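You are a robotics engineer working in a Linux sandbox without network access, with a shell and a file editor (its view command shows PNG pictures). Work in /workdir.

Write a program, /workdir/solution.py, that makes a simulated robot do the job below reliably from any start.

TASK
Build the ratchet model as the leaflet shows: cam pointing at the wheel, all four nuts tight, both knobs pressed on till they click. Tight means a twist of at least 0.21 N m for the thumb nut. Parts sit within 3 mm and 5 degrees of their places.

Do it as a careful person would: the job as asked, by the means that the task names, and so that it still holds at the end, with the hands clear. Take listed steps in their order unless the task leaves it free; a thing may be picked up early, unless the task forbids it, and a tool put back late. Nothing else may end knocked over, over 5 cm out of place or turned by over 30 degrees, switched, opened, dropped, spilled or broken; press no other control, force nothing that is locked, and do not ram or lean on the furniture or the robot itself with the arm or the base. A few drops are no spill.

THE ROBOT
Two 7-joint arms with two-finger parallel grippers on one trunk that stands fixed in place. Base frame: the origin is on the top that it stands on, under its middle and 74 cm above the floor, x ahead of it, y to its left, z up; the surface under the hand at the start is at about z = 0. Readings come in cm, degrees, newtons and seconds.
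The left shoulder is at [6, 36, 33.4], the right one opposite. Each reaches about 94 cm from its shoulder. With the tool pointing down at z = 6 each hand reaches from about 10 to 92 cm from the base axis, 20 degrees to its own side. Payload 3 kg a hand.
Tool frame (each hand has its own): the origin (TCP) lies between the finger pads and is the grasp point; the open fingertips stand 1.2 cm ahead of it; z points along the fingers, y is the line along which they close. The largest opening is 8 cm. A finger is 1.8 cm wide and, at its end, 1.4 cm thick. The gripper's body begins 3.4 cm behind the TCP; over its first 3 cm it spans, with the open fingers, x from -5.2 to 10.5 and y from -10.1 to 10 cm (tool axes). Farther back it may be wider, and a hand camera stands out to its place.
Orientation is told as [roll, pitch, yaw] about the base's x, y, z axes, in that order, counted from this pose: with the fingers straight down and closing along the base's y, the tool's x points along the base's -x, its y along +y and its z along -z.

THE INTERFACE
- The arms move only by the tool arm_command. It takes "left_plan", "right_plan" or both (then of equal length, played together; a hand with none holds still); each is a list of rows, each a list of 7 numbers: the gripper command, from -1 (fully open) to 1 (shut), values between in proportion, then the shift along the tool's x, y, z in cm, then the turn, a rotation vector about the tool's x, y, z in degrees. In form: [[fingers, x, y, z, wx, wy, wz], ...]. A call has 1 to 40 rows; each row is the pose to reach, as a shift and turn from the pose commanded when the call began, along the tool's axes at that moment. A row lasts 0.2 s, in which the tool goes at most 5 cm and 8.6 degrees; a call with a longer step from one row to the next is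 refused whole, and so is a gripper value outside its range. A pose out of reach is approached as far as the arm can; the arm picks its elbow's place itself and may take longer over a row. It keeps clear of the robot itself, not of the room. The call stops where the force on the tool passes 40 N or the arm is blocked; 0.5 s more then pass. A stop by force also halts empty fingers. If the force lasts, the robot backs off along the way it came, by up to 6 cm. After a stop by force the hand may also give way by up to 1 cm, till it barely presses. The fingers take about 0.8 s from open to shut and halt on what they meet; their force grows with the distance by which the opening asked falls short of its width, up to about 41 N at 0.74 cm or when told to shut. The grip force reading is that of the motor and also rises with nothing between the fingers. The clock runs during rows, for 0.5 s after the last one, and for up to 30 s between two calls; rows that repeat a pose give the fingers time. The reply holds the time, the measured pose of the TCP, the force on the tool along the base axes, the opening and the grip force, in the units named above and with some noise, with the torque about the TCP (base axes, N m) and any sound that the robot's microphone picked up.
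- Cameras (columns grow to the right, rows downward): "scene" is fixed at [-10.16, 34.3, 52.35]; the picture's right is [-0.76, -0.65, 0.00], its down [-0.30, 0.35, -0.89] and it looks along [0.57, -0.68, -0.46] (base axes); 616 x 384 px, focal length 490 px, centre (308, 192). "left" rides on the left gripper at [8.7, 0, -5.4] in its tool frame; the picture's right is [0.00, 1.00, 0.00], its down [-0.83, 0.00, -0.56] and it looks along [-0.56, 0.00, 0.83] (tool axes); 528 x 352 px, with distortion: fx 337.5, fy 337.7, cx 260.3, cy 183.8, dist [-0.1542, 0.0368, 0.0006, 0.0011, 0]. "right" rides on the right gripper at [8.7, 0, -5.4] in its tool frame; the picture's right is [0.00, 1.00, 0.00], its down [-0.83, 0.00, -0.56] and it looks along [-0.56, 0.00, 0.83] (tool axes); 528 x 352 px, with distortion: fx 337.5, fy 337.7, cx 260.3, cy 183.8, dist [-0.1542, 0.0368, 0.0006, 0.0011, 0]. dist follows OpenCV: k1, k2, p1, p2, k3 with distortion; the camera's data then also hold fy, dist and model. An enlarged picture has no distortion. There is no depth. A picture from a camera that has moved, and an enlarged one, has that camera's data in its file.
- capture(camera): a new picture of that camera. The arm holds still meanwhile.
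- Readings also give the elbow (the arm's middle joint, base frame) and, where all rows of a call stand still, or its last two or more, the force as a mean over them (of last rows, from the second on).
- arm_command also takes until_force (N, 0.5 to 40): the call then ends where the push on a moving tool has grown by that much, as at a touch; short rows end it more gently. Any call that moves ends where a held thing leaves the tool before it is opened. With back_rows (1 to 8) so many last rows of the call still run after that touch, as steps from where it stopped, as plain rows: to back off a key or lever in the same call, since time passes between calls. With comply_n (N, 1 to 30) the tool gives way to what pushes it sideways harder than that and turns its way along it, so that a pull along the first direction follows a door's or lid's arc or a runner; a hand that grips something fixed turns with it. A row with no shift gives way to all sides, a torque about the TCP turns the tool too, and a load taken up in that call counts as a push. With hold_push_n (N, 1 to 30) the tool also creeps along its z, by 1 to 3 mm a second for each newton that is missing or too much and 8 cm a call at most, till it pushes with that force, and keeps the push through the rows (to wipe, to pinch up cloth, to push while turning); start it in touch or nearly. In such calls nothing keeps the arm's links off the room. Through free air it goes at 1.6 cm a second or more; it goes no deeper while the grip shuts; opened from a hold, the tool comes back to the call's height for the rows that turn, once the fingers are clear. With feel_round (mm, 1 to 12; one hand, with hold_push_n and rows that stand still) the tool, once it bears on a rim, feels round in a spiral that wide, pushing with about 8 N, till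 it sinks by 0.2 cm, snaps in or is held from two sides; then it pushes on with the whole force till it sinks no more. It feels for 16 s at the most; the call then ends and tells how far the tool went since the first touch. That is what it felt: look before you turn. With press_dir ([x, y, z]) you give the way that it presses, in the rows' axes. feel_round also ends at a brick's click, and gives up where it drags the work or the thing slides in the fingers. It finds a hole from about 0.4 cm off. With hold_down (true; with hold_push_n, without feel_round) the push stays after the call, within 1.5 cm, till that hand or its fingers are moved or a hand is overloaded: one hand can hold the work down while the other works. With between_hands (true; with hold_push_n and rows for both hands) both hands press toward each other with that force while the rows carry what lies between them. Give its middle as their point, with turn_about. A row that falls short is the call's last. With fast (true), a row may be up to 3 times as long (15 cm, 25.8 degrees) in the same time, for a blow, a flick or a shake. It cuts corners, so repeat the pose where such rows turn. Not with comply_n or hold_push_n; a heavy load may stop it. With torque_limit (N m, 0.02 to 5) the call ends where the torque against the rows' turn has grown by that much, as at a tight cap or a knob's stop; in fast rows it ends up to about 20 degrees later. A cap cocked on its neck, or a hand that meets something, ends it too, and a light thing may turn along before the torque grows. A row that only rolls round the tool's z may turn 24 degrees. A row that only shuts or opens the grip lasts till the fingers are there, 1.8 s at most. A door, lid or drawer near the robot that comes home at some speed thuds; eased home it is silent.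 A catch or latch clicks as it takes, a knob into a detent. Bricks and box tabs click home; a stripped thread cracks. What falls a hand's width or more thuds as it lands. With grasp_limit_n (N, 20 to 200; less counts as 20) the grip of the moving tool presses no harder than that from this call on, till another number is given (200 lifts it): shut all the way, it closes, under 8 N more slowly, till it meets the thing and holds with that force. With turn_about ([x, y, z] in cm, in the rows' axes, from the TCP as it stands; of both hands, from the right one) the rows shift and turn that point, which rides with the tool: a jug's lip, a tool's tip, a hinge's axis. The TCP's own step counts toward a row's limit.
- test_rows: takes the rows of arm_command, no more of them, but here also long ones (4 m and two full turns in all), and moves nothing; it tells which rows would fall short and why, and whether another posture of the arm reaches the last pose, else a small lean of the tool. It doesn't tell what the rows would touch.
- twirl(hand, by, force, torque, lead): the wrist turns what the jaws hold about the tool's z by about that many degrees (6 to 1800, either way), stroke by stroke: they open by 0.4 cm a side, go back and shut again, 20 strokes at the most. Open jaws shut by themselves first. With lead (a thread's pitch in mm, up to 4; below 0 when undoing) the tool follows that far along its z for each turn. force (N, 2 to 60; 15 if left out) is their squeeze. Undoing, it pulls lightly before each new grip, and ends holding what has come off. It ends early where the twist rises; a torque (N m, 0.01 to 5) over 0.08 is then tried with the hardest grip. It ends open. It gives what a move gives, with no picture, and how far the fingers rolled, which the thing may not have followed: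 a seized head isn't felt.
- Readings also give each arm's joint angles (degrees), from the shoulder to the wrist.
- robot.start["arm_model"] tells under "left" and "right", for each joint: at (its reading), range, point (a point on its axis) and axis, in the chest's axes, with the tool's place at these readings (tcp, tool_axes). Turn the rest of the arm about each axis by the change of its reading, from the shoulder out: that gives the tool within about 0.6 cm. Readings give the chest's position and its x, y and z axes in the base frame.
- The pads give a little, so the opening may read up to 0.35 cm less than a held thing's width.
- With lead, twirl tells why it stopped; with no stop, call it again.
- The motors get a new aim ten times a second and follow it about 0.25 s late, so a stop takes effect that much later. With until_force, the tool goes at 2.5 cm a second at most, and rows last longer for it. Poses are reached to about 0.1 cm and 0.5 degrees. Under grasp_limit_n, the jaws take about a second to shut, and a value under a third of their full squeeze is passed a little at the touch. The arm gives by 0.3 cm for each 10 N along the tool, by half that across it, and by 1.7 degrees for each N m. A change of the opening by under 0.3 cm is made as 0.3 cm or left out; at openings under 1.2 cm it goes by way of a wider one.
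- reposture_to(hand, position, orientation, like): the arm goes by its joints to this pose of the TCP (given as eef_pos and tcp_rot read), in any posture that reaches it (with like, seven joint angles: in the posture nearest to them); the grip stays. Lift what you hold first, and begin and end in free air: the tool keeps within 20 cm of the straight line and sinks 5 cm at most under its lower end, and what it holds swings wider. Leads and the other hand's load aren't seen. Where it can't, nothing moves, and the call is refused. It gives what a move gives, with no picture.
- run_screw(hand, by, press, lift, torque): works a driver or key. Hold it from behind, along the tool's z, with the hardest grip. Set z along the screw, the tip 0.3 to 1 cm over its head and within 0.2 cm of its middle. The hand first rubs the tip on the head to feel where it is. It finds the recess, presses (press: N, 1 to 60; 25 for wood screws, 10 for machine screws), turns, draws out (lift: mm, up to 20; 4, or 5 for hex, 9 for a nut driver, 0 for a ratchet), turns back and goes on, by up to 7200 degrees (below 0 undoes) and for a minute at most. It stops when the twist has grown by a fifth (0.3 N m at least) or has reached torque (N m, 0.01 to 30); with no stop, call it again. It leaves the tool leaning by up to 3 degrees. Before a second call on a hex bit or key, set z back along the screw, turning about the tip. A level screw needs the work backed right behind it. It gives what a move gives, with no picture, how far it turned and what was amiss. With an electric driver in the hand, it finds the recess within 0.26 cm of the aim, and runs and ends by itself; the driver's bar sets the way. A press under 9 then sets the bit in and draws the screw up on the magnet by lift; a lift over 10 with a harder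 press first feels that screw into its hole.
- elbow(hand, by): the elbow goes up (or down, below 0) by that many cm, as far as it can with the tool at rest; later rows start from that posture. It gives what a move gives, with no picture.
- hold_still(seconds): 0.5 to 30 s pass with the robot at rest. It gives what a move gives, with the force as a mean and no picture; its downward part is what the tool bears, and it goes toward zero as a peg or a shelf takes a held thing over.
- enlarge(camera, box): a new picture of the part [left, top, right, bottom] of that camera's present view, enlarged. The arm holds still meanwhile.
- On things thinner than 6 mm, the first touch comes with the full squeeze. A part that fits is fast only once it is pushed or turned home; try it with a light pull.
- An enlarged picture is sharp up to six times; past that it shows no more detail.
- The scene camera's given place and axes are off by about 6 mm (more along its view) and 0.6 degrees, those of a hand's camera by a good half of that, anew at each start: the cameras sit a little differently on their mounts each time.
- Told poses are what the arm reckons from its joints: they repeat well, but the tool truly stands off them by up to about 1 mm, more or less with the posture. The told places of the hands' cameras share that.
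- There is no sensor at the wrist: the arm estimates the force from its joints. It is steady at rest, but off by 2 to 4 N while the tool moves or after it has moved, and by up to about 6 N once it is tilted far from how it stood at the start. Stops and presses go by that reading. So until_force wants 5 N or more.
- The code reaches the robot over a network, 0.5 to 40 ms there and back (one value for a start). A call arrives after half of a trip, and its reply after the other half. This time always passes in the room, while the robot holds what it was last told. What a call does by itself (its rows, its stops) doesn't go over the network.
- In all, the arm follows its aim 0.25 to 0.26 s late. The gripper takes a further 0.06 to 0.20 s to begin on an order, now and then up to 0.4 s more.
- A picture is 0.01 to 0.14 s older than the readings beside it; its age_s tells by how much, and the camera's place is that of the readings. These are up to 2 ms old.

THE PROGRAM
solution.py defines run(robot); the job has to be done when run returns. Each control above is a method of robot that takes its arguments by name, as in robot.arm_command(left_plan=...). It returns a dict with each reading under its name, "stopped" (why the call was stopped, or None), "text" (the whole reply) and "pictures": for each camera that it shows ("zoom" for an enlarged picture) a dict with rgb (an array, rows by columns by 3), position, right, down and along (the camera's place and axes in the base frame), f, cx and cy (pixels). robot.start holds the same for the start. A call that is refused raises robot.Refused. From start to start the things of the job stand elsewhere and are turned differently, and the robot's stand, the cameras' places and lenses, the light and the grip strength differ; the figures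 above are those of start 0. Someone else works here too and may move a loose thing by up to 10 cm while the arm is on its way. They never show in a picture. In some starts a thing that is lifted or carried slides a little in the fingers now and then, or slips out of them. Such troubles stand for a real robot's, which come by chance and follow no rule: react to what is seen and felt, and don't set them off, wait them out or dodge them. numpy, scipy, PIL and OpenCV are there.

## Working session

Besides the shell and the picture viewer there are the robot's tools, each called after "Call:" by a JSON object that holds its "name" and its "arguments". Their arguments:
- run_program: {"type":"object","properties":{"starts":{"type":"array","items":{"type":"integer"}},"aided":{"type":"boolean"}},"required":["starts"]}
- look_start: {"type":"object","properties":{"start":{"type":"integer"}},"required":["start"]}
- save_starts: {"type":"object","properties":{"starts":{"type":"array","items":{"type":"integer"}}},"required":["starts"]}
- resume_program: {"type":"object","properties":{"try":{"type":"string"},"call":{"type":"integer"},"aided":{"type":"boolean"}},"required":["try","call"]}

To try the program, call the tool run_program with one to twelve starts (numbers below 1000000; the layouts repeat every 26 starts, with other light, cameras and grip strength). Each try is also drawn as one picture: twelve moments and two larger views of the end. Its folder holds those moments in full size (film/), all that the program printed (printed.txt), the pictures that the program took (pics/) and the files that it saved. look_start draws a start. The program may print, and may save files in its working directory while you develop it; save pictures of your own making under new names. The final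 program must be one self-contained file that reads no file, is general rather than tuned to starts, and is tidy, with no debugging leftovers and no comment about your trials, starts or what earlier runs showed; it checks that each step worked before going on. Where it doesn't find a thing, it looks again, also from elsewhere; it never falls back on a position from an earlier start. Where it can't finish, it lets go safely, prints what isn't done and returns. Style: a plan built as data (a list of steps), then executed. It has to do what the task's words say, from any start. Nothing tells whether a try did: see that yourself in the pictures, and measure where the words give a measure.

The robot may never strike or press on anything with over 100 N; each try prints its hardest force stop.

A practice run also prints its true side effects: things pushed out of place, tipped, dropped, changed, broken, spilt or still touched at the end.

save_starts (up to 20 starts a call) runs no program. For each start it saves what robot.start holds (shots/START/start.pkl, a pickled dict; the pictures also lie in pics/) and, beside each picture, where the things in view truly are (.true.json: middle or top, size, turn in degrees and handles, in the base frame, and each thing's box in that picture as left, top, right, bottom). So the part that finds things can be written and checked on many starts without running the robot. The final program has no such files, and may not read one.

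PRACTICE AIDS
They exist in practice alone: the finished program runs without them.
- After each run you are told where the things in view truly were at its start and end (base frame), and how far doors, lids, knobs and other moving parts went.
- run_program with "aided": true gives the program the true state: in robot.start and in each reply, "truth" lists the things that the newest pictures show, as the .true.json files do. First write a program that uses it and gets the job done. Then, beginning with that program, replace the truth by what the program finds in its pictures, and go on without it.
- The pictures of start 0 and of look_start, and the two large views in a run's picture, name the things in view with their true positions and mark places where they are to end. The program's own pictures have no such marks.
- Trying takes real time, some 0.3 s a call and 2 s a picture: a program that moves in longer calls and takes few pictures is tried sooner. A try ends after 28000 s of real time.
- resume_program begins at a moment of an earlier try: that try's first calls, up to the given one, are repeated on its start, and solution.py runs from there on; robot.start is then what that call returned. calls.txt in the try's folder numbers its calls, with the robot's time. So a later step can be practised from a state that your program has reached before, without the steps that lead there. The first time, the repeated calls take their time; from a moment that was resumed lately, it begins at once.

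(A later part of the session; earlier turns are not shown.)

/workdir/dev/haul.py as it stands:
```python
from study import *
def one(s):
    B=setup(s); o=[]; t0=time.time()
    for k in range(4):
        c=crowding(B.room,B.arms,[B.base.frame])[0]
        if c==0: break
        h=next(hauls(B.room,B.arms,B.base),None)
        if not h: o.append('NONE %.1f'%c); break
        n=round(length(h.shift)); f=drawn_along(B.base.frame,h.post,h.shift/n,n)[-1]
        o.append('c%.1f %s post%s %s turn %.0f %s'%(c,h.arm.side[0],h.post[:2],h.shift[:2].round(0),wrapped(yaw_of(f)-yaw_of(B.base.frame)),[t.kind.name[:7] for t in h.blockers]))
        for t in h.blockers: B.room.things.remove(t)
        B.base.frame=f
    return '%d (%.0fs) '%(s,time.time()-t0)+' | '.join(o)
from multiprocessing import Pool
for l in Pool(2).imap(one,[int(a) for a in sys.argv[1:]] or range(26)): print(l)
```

```bash
cd /workdir/dev; sed -i "s/'M'\*(h.post\[2\]<4)/'M'*int(h.post[2]<4)/" haul.py; export OMP_NUM_THREADS=1 OPENBLAS_NUM_THREADS=1; time python3 haul.py 2>&1 | tail -30
```

```text
0 (0s) [22 c1.1 r [2. 1.] -4°]
1 (3s) [21 c3.5 l [9. 2.] -2° yel pur] [22 c2.8 r [4. 0.] 10°]
2 (5s) [21 c28.8 l [10.  5.] -9° pur bus thu] [18 c0.9 r [5. 0.] 15°] [22 c1.1 r [ 2. -2.] 2°]
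3 (0s) [18 c2.8 r [2. 9.] -15°]
4 (0s) [22 c0.8 r [-0. -3.] -5°]
5 (1s) [21 c5.0 r [4. 1.] -5°] [22 c4.7 l [4. 6.] -23°]
6 (2s) [21 c2.6 r [3. 2.] -6°] [22 c1.8 r [3. 1.] 10° yel]
7 (0s) 
8 (0s) 
9 (0s) [21 c0.9 l [5. 8.] -28°]
10 (1s) [18 c2.4 r [-3. 11.] -3° spa]
11 (0s) 
12 (1s) [21 c5.4 r [3. 2.] -4°] [22 c3.6 l [ 7. 12.] -28°]
13 (1s) [18 c2.9 r [10.  0.] -24° pur spa]
14 (0s) 
15 (0s) [22 c0.7 r [2. 3.] -10°]
16 (0s) 
17 (1s) [22 c1.8 r [ 3. -1.] -9° pur]
18 (2s) [21 c4.4 rM [5. 0.] -13° yel pur] [22 c1.3 r [ 3. -2.] 7°]
19 (2s) [21 c1.3 r [ 3. -1.] -8°] [18 c0.3 r [ 3. -4.] -6° pur spa]
20 (4s) [21 c15.0 r [14. -4.] 21° bus thu thu spr spa]
21 (2s) [22 c3.6 l [4. 2.] -7° pur thu]
22 (0s) 
23 (0s) 
24 (0s) [22 c2.7 l [2. 6.] -18°]
25 (1s) [22 c1.5 r [3. 1.] -4° pur]
real	0m15.494s
user	0m27.368s
sys	0m2.482s
```

```bash
cd /workdir/dev; export OMP_NUM_THREADS=1 OPENBLAS_NUM_THREADS=1; time F=1 python3 haul.py 2>&1 | sed 's/\[[^]]*\]\?[^]]*\]/[]/g' | tail -30
```

```text
0 (28s) bus:r-12_ gre:r0_ cam:r0_ spr>r0~ [] thu>r-12_ yel>r0~
1 (13s) [] spr:r0_ spa:r-22_ []
2 (32s) [] spr>r0 spr:r0_ [] spa:r12_ spa:r52_ spa>r0~_ [] thu:r0_
3 (42s) gre>r-12_ red>r-12~ spr>r36~_ [] spa:r12_ thu:r0_
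4 (9s) bus:r0_ whe:r0_ gre:r0_ []
5 (41s) [] bus>r45~_ red:r12_ spr>r0~ spa:r12_ [] thu:r0_
6 (17s) [] bus:r0_ gre:r0_ red:r-12_ spr>r-22_ spa:r12_ []
7 (9s) gre:r0_ cam:r-22 spr:r0_ spa:r0_ thu:r0_
8 (9s) bus:r-12_ red:r0_ spr:r36_ spr:r-30 spa:r-12_ thu>r-12
9 (10s) [] gre:r0_ red:r0_ spr:r45_ spa:r12_ spa:r-22_ spa:r-22_
10 (33s) gre:r12_ red:r-12_ spr>r45~_ spr>r12 [] thu>r-12_
11 (29s) bus:r-22_ whe:r0_ gre>r12~_ spr>r0~ spr:r-30_ spa:r0_ spa:r12_ spa:r12_ thu:r0_ thu>r-30
12 (12s) [] bus:r0_ spr:r-22_ spa:r0_ []
13 (12s) cam:r12_ spr:r-22_ spr:r0_ []
14 (34s) gre:r12_ red>r12~ spr:r-30 !!!6spr take[] spa:r0_
15 (37s) gre>r0~_ red>r12~ spr>r0~ spa:r-12_ spa:r0_ [] thu>r12_
16 (25s) spr>r-12~_ spa:r0_ spa:r-12_ spa:r0_ thu>r12_
17 (28s) bus:r0_ whe:r0_ gre>r0~_ spr>r0~ spr:r-22_ []
18 (17s) [] bus:r-22_ whe:r0_ gre:r0_ cam:r0_ spr:r-12_ spr>r-12 spa:r0_ []
19 (26s) [] gre:r0_ red>r0~ spr>r0~ [] spa:r12_ thu:r0_
20 (23s) [] whe:r-12_ cam:r0_ spr>r-22~ yel:r24
21 (12s) bus:r0_ whe:r0_ gre:r-12_ spr:r-12_ spr:r-22 spa:r-22 spa:r12_ []
22 (9s) gre:r36_ red:r0_ spr:r0_
23 (9s) red:r12_ spr:r-22_ spr:r0_ spa:r-22 thu:r0_ thu:r0_
24 (16s) gre:r0_ red>r0~_ spr:r36_ spa:r-22_ []
25 (84s) bus:r0_ whe:r0_ gre:r0_ spr:r0_ !!!6spr put spa:r-22_ spa:r-22 []
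real	5m46.448s
user	9m41.060s
sys	0m26.488s
```

```bash
cd /workdir; cp src/9_job.py dev/old_job.py; sed -n 1,40p runs/046*/printed.txt | cut -c1-220 | head -40; grep -n "twist\|torque" runs/04[3-6]*/solution.py | cut -c1-230 | head -20
```

```text
None
1.2 [0.1 3.3 2.5]
[30.47 -6.21  3.36] [ 0.   3.  -2.1] [-0.07  0.03  0.02] 1.2  [([30.5, -10.1, 3.7], -92.0, 0)]
[30.38 -6.26  3.38] [  0.5   4.8 -10.4] [-0.19 -0.07 -0.07] 1.2  [([30.4, -10.1, 3.7], -91.0, 0)]
[30.39 -6.36  3.5 ] [ -0.6  -1.1 -15.2] [ 0.12  0.11 -0.07] 1.2  [([30.4, -10.2, 3.7], -91.0, 1)]
[30.4  -6.3   3.73] [ -0.6   1.6 -17.9] [ 0.34 -0.21 -0.05] 1.2  [([30.4, -10.1, 3.9], -91.0, 1)]
[30.41 -6.25  4.01] [ -0.5   1.  -19.3] [ 0.44 -0.21 -0.07] 1.22  [([30.4, -10.1, 4.1], -91.0, 3)]
[30.5  -6.31  4.87] [ -0.1   1.5 -18.8] [ 0.35 -0.31  0.06] 1.34  [([30.5, -10.1, 4.6], -92.0, 5)]
[30.52 -6.02  5.23] [ 0.5 -7.6 -7.7] [-0.06 -0.11  0.06] 1.18  [([30.4, -9.8, 3.7], -91.0, 0)]
[30.52 -5.59  5.31] [-0.2 -8.4 -4.2] [ 0.04 -0.1   0.14] 1.18  [([30.4, -9.4, 3.7], -91.0, 0)]
[30.54 -5.02  5.36] [-2.2 -9.6 -3.5] [ 0.07 -0.25 -0.04] 1.18  [([30.5, -8.9, 3.7], -91.0, 0)]
[30.63 -4.13  5.61] [-0.3  1.8  1.6] [0.01 0.09 0.28] 0.0 stopped in row 4 (right hand): the held thing left the tool; the comma [([30.5, -8.6, 3.7], -91.0, 0)]
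[30.65 -3.63  5.6 ] [0.5 1.2 0.5] [ 0.14 -0.12  0.15] 0.0  [([30.5, -8.6, 3.7], -91.0, 0)]
[30.66 -3.18  5.59] [0.9 1.5 0.7] [ 0.02 -0.1   0.14] 0.0  [([30.5, -8.6, 3.7], -91.0, 0)]
runs/043_start7/solution.py:323:    offset, rise, twist = LINKS[index]
runs/043_start7/solution.py:324:    ca, sa = round(np.cos(np.radians(twist))), round(np.sin(np.radians(twist)))
runs/044_start7/solution.py:326:    offset, rise, twist = LINKS[index]
runs/044_start7/solution.py:327:    ca, sa = round(np.cos(np.radians(twist))), round(np.sin(np.radians(twist)))
runs/045_start7/solution.py:326:    offset, rise, twist = LINKS[index]
runs/045_start7/solution.py:327:    ca, sa = round(np.cos(np.radians(twist))), round(np.sin(np.radians(twist)))
runs/046_start7/solution.py:326:    offset, rise, twist = LINKS[index]
runs/046_start7/solution.py:327:    ca, sa = round(np.cos(np.radians(twist))), round(np.sin(np.radians(twist)))
runs/046_start7/solution.py:1537:        r=R.call('arm_command',right_plan=[[1,*(v*k/3).tolist(),0,0,0] for k in (1,2,3,3)]); print(R.tool[:3,3].round(2),R.force,np.array(r['right_torque']),R.width,(r['stopped'] or '')[:70],b(r))
```

```bash
cd /workdir; f=$(grep -l "torque_limit" runs/*/solution.py | tail -2); echo $f; for x in $f; do n=$(grep -n "^def run" $x | cut -d: -f1); tail -n +$n $x | cut -c1-260 | head -32; head -c 2600 $(dirname $x)/printed.txt | cut -c1-170; done
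```

```text
runs/037_start7/solution.py
def run(robot):
    room=Room(); arm=Arm(robot,'right',room); arm.fingers=1-2*arm.width/8
    t0=arm.tool.copy(); arm.move(raised(t0,7.95-t0[2,3])); print(arm.force); r=arm.set_fingers(0); out=[]
    for i in range(12):
        r=arm.call('arm_command',right_plan=[[1,0,0,.1,0,0,0]]*2); out.append('%.2f:%.1f'%(arm.tool[2,3],arm.force[2]))
    r=arm.call('hold_still',seconds=2); print(out,arm.force,arm.tool[2,3])
    arm.set_fingers(4); arm.move(t0)
    for grip in (4,0):
        out=[]
        for lim in (.1,.15,.2,.25,.3,.35,.4,.5):
            arm.set_fingers(4); arm.spin(-60-arm.joints[6]); arm.set_fingers(grip)
            r=arm.call('arm_command',right_plan=[[arm.fingers,0,0,0,0,0,4*i] for i in range(1,11)],torque_limit=lim)
            out.append('%.2f:%.0f%s'%(lim,arm.joints[6]+60,'S' if r['stopped'] else ''))
        print(grip,out)
    arm.set_fingers(4);arm.move(raised(arm.tool,7))
[-1.2  1.2  1. ]
['7.90:1.9', '7.90:5.2', '7.90:8.1', '7.90:11.8', '7.86:14.7', '7.77:15.9', '7.71:16.5', '7.61:16.3', '7.50:15.8', '7.47:20.1', '7.46:24.8', '7.46:28.8'] [-8.5 -0.1 28.3]
Traceback (most recent call last):
  File "solution.py", line 1480, in run
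    arm.set_fingers(4); arm.spin(-60-arm.joints[6]); arm.set_fingers(grip)
                        ~~~~~~~~^^^^^^^^^^^^^^^^^^^
  File "solution.py", line 577, in spin
    self.swing(self.joints, joints)
    ~~~~~~~~~~^^^^^^^^^^^^^^^^^^^^^
  File "solution.py", line 526, in swing
    reply = self.call("reposture_to", hand=self.side, position=places[-1].tolist(), orientation=angles.tolist(),
  File "solution.py", line 1465, in _c
    REF.append((self.side,q0,np.array(a['like'])*self.chain.signs+self.chain.zeros,self.joints.copy(),self.other.joints.copy(),ok)); pickle.dump(REF,open('ref.pkl','wb'))
                                                                                                      ^^^^^^^^^^^^^^^^^
AttributeError: 'NoneType' object has no attribute 'joints'
```

```bash
cd /workdir; for d in runs/03[3-6]*; do x=$d/solution.py; grep -q "right_torque" $x && { echo "### $d"; n=$(grep -n "^def run" $x | cut -d: -f1); tail -n +$n $x | cut -c1-240 | head -24; head -c 1500 $d/printed.txt | cut -c1-400; } ; done | tail -60
```

```text
### runs/034_start7
def run(robot):
    room=Room(); arm=Arm(robot,'right',room); arm.fingers=1-2*arm.width/8
    arm.spin(-200) if 0 else None
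    r=arm.call('arm_command',right_plan=[[arm.fingers,0,0,0,0,0,-20*i] for i in range(1,11)])
    r=arm.call('hold_still',seconds=1); print('open',r['right_torque'],arm.joints[6])
    r=arm.set_fingers(0); r=arm.call('hold_still',seconds=1); print('shut',r['right_torque'],arm.width,r['right_finger_force'],arm.force)
    out=[]
    for i in range(24):
        r=arm.call('arm_command',right_plan=[[1,0,0,0,0,0,1 if i<8 else 4]]*3); out.append('%.1f:%.2f%s'%(arm.joints[6],r['right_torque'][2],brief(r)))
    print(' '.join(out)); print(arm.force,arm.width,arm.tool[:3,3])
    out=[]
    for i in range(16):
        r=arm.call('arm_command',right_plan=[[1,0,0,0,0,0,-1 if i<6 else -5]]*3); out.append('%.1f:%.2f%s'%(arm.joints[6],r['right_torque'][2],brief(r)))
    print(' '.join(out))
    arm.set_fingers(4); arm.move(raised(arm.tool,7))
open [0.0, -0.13, -0.05] -76.9
shut [-0.12, -0.06, 0.01] 2.73 29.7 [-1.4 -0.4  1.7]
-76.9:0.21 -76.1:0.22 -75.3:0.16 -73.8:0.21 -73.0:0.32 -72.4:0.24 -71.2:0.32 -70.0:0.30 -66.8:0.24 -62.8:0.24 -59.5:0.22 -56.1:0.22 -52.1:0.18 -48.4:0.10 -44.7:0.42 -41.3:0.29 -37.3:0.27 -33.5:-0.02 -28.1:-0.08 -24.6:0.15 -21.3:0.34 -17.6:0.10 -14.1:0.23 -10.9:0.24
[0.8 2.7 0.9] 2.73 [ 36.09 -19.12   7.19]
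-10.1:0.09 -11.6:-0.06 -12.5:0.04 -13.8:-0.01 -14.7:0.07 -16.1:-0.01 -20.8:0.03 -25.7:0.21 -30.5:0.11 -35.2:-0.01 -40.2:0.02 -44.9:0.15 -49.4:0.08 -54.6:-0.02 -58.6:-0.04 -63.3:0.10
### runs/036_start7
def run(robot):
    room=Room(); arm=Arm(robot,'right',room); arm.fingers=1-2*arm.width/8
    def nut():
        r=robot.capture(camera='right')
        b=[t['yaw'] for t in r['truth'] if 'base' in t['name']]
        return [(t['centre'],t['yaw'],b) for t in r['truth'] if 'nut' in t['name'] and t['centre'][2]>5]
    def roll(deg,n,**k):
        T=[]
        for i in range(n):
            r=arm.call('arm_command',right_plan=[[arm.fingers,0,0,0,0,0,deg/2],[arm.fingers,0,0,0,0,0,deg]],**k); T.append(r['right_torque'][2])
        return '%.2f+-%.2f'%(np.mean(T),np.std(T))+brief(r)
    print('rest',[arm.settle()['right_torque'][2] for _ in range(6)])
    print('free back',roll(-14,10),'free fwd',roll(6,10))
    z=arm.tool[2,3]
    for name,dz,dx in (('same',0,0),('deep',7.15-z,0),('high',7.9-z,0)):
        t0=arm.tool.copy(); arm.move(raised(t0,dz)); r=arm.set_fingers(0,grasp_limit_n=200); r=arm.settle()
        print(name,'z %.2f'%arm.tool[2,3],arm.width,r['right_finger_force'],roll(6,10),arm.width,arm.force,nut())
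        arm.set_fingers(4); arm.move(t0)
    arm.move(raised(arm.tool,7))
rest [0.16, 0.16, 0.15, 0.16, 0.16, 0.16]
free back 0.03+-0.04 free fwd 0.07+-0.07
same z 7.29 2.71 28.4 0.22+-0.17 2.75 [-0.5 -1.   3.5] [([36.1, -19.4, 6.6], -157.0, [-92.0])]
deep z 7.19 2.71 28.9 0.25+-0.09 2.75 [-1.  -1.1  2.9] [([36.1, -19.4, 6.6], -157.0, [-92.0])]
high z 7.85 2.71 29.0 0.24+-0.12 2.73 [-4.3  1.2  3.3] [([36.1, -19.4, 6.6], -158.0, [-92.0])]
```

```bash
cd /workdir; for d in runs/038* runs/035* runs/033*; do x=$d/solution.py; echo "### $d"; n=$(grep -n "^def run" $x | cut -d: -f1); tail -n +$n $x | cut -c1-260 | head -22; head -c 2200 $d/printed.txt | cut -c1-700; done
```

```text
### runs/038_start7
def run(robot):
    room=Room(); arm=Arm(robot,'right',room); arm.other=Arm(robot,'left',room); arm.fingers=1-2*arm.width/8
    def nut():
        r=robot.capture(camera='right')
        b=[t['yaw'] for t in r['truth'] if 'base' in t['name']]
        return [(t['centre'],t['yaw'],b) for t in r['truth'] if 'nut' in t['name'] and t['centre'][2]>5]
    def back(): arm.set_fingers(4); arm.spin(-120-arm.joints[6])
    print(nut())
    back(); arm.set_fingers(0); r=arm.call('arm_command',right_plan=[[1,0,0,0,0,0,23*i] for i in range(1,9)]); print('plain 23',brief(r),nut())
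    back(); r=arm.call('arm_command',right_plan=[[1,0,0,0,0,0,23*i] for i in range(1,11)]); print('shut while turning',brief(r),nut())
    back(); arm.set_fingers(0); r=arm.call('arm_command',right_plan=[[1,0,0,0,0,0,25*((i+1)//2)] for i in range(1,13)],fast=True); print('jerks',brief(r),nut())
    back(); arm.set_fingers(0)
    try: r=arm.call('arm_command',right_plan=[[1,0,0,0,0,0,50*i] for i in (1,2,3,3)],fast=True); print('fast50',brief(r),nut())
    except Trouble as t: print(t)
    arm.set_fingers(4); arm.spin(60-arm.joints[6]); arm.set_fingers(0)
    out=[]
    for i in range(12):
        r=arm.call('arm_command',right_plan=[[1,0,0,0,0,0,-4]]*2); out.append('%.0f:%.2f'%(arm.joints[6]-60,r['right_torque'][2]))
    print(out,nut())
    arm.set_fingers(4);arm.move(raised(arm.tool,7))
[([36.1, -19.4, 6.6], -156.0, [-92.0])]
plain 23  [([36.0, -19.4, 6.6], -157.0, [-93.0])]
shut while turning  [([36.0, -19.5, 6.6], -158.0, [-93.0])]
jerks  [([36.0, -19.5, 6.6], -158.0, [-93.0])]
arm_command was refused: row 1 steps farther than a row can; nothing moved
['-3:-0.43', '-7:-0.42', '-10:-0.13', '-14:-0.08', '-18:-0.05', '-21:-0.13', '-25:0.19', '-29:0.30', '-32:0.05', '-36:-0.21', '-40:-0.14', '-43:-0.08'] [([36.0, -19.5, 6.6], -157.0, [-93.0])]
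### runs/035_start7
def run(robot):
    room=Room(); arm=Arm(robot,'right',room); arm.fingers=1-2*arm.width/8
    def nut():
        r=robot.capture(camera='right')
        return [(t['centre'],t.get('turn',t.get('yaw',t))) for t in r['truth'] if 'nut' in t['name'] and t['centre'][2]>5]
    print(nut())
    for tq in (.1,.15,.22,.3,.45,.8):
        r=arm.call('twirl',hand='right',by=200,torque=tq,lead=1.25); print(tq,brief(r),r['clock'],'q7 %.0f z %.2f'%(arm.joints[6],arm.tool[2,3]),nut())
    arm.set_fingers(4); arm.move(raised(arm.tool,7))
[([36.2, -19.2, 6.7], -98.0)]
0.1 fingers rolled: 38.0 | strokes: 2 | stopped: the twist at the wrist rose to the torque asked for 823.7 q7 -58 z 7.12 [([36.2, -19.2, 6.6], -135.0)]
0.15 fingers rolled: 2.0 | strokes: 2 | stopped: the twist at the wrist rose to the torque asked for 835.7 q7 -52 z 7.10 [([36.2, -19.2, 6.6], -141.0)]
0.22 fingers rolled: 200.0 | strokes: 3 855.6 q7 141 z 7.25 [([36.2, -19.3, 6.6], -154.0)]
0.3 fingers rolled: 200.0 | strokes: 3 884.5 q7 -11 z 7.14 [([36.2, -19.3, 6.6], -154.0)]
0.45 fingers rolled: 200.0 | strokes: 3 903.6 q7 7 z 7.27 [([36.1, -19.3, 6.6], -155.0)]
0.8 fingers rolled: 200.0 | strokes: 3 922.0 q7 27 z 7.25 [([36.1, -19.4, 6.6], -156.0)]
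### runs/033_start7
def run(robot):
    global B
    B,first=restore(robot); arm=B.arms[0]; z0=arm.tool[2,3]
    def st(tag,r): print(tag,'dz %.2f'%(arm.tool[2,3]-z0),'F',arm.force,'T',r[arm.side+'_torque'][2],'w',arm.width,'q7 %.0f'%arm.joints[6],r['clock'],brief(r,arm.side))
    try:
        for by in (720,1800,360):
            t=time.time(); r=arm.call('twirl',hand=arm.side,by=by,torque=0.3,lead=1.5); st('twirl %.0fs'%(time.time()-t),r)
        arm.fingers=1-2*arm.width/8; arm.move(raised(arm.tool,7))
        n=min(B.scene.things(NUT),key=lambda t:-t.frame[2,3]); n.seat=PLAN[12].seat; n.frame=B.base.frame@n.seat
        for i in (16,17):
            checkpoint(i); PLAN[i].method=press_on; B.build_in(PLAN[i])
    except Exception: print(traceback.format_exc()[-500:])
    dump()
restored 032 596.9 607.7 297.6
twirl 37s dz -0.34 F [-0.5  0.5  0.4] T 0.13 w 4.24 q7 150 657.8 fingers rolled: 720.0 | strokes: 5
twirl 46s dz -0.74 F [-0.4  1.2  1.6] T -0.07 w 4.24 q7 142 719.4 fingers rolled: 890.0 | strokes: 6
twirl 28s dz -0.85 F [-0.1  0.8  0.5] T -0.07 w 4.33 q7 113 755.7 fingers rolled: 320.0 | strokes: 4 | stopped: the twist at the wrist rose to the torque asked for
== step 16 yellow knob clock 758.1
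  right width 2.52 cost 54 support 0.88 0.89 z 0.05
   hold [ 0.    0.17 -0.02  0.06] 0.80
   hold [ 0.    0.   -0.   -0.03] 0.74
   base [ 0.09 -0.02  0.03  0.01 -0.02 -0.19] 1.00 0.56
   hold [-0.  0. -0. -0.] 0.83
   base [-0.01 -0.01  0.02 -0.01 -0.    0.07] 1.00 0.57
down [ 0.02 -0.    0.34  0.4 ] F [1.3 0.8 2.1] stopped in row 10 (right hand): the force on the tool changed by as much as was asked; the commanded pose now lies on the row's line, as far along as the tool got
push [ 0.03 -0.02  0.33  0.32] F [0.3 1.4 8.5] 
push [ 0.06 -0.06  0.21  0.4 ] F [-3.2  1.  21.1] heard: snap
push [ 0.03 -0.05 -0.29  0.42] F [-3.3  0.8 24.5] 
push [ 0.05 -0.03 -0.65  0.57] F [ 0.2 -2.   7. ] stops so far: 1, the hardest at 45 N | stopped in row 9 (right hand): the force on the tool passed its limit at 45 N (the readings are from after the stop); the commanded pose is now the measured one
push [ 0.02 -0.03 -0.64  0.5 ] F [ 1.5 -0.1  3.9] stops so far: 2, the hardest at 45 N | stopped in row 8 (right hand): the force on the tool passed its limit at 40 N (the readings are from after the stop); the commanded pose is now the measured one
push [ 0.01 -0.02 -0.64  0.54] F [1.4 1.  0.2] stops so far: 3, the hardest at 45 N | stopped in row 7 (right hand): the force on the tool passed its limit at 40 N (the readings are from after the stop); the commanded pose is now the measured one
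   hold [ 0.1  -0.08  0.01  0.09] 0.67
   base [ 0.   -0.01 -0.02 -0.   -0.01  0.02] 1.00 0.62
   placed [ 0.03 -0.    0.23 -3.41] 0.87
== step 17 purple knob clock 805.3
  right width 3.61 cost 10 support 0.72 0.78 z -0.05
   hold [ 0.16  0.04 -0.06 -0.  ] 0.44
   hold [-0.04 -0.23  0.02 -0.01] 0.61
   base [-0.06  0.08  0.02 -0.    0.01  0.12] 1.00 0.64
   hold [ 0.03  0.16
```

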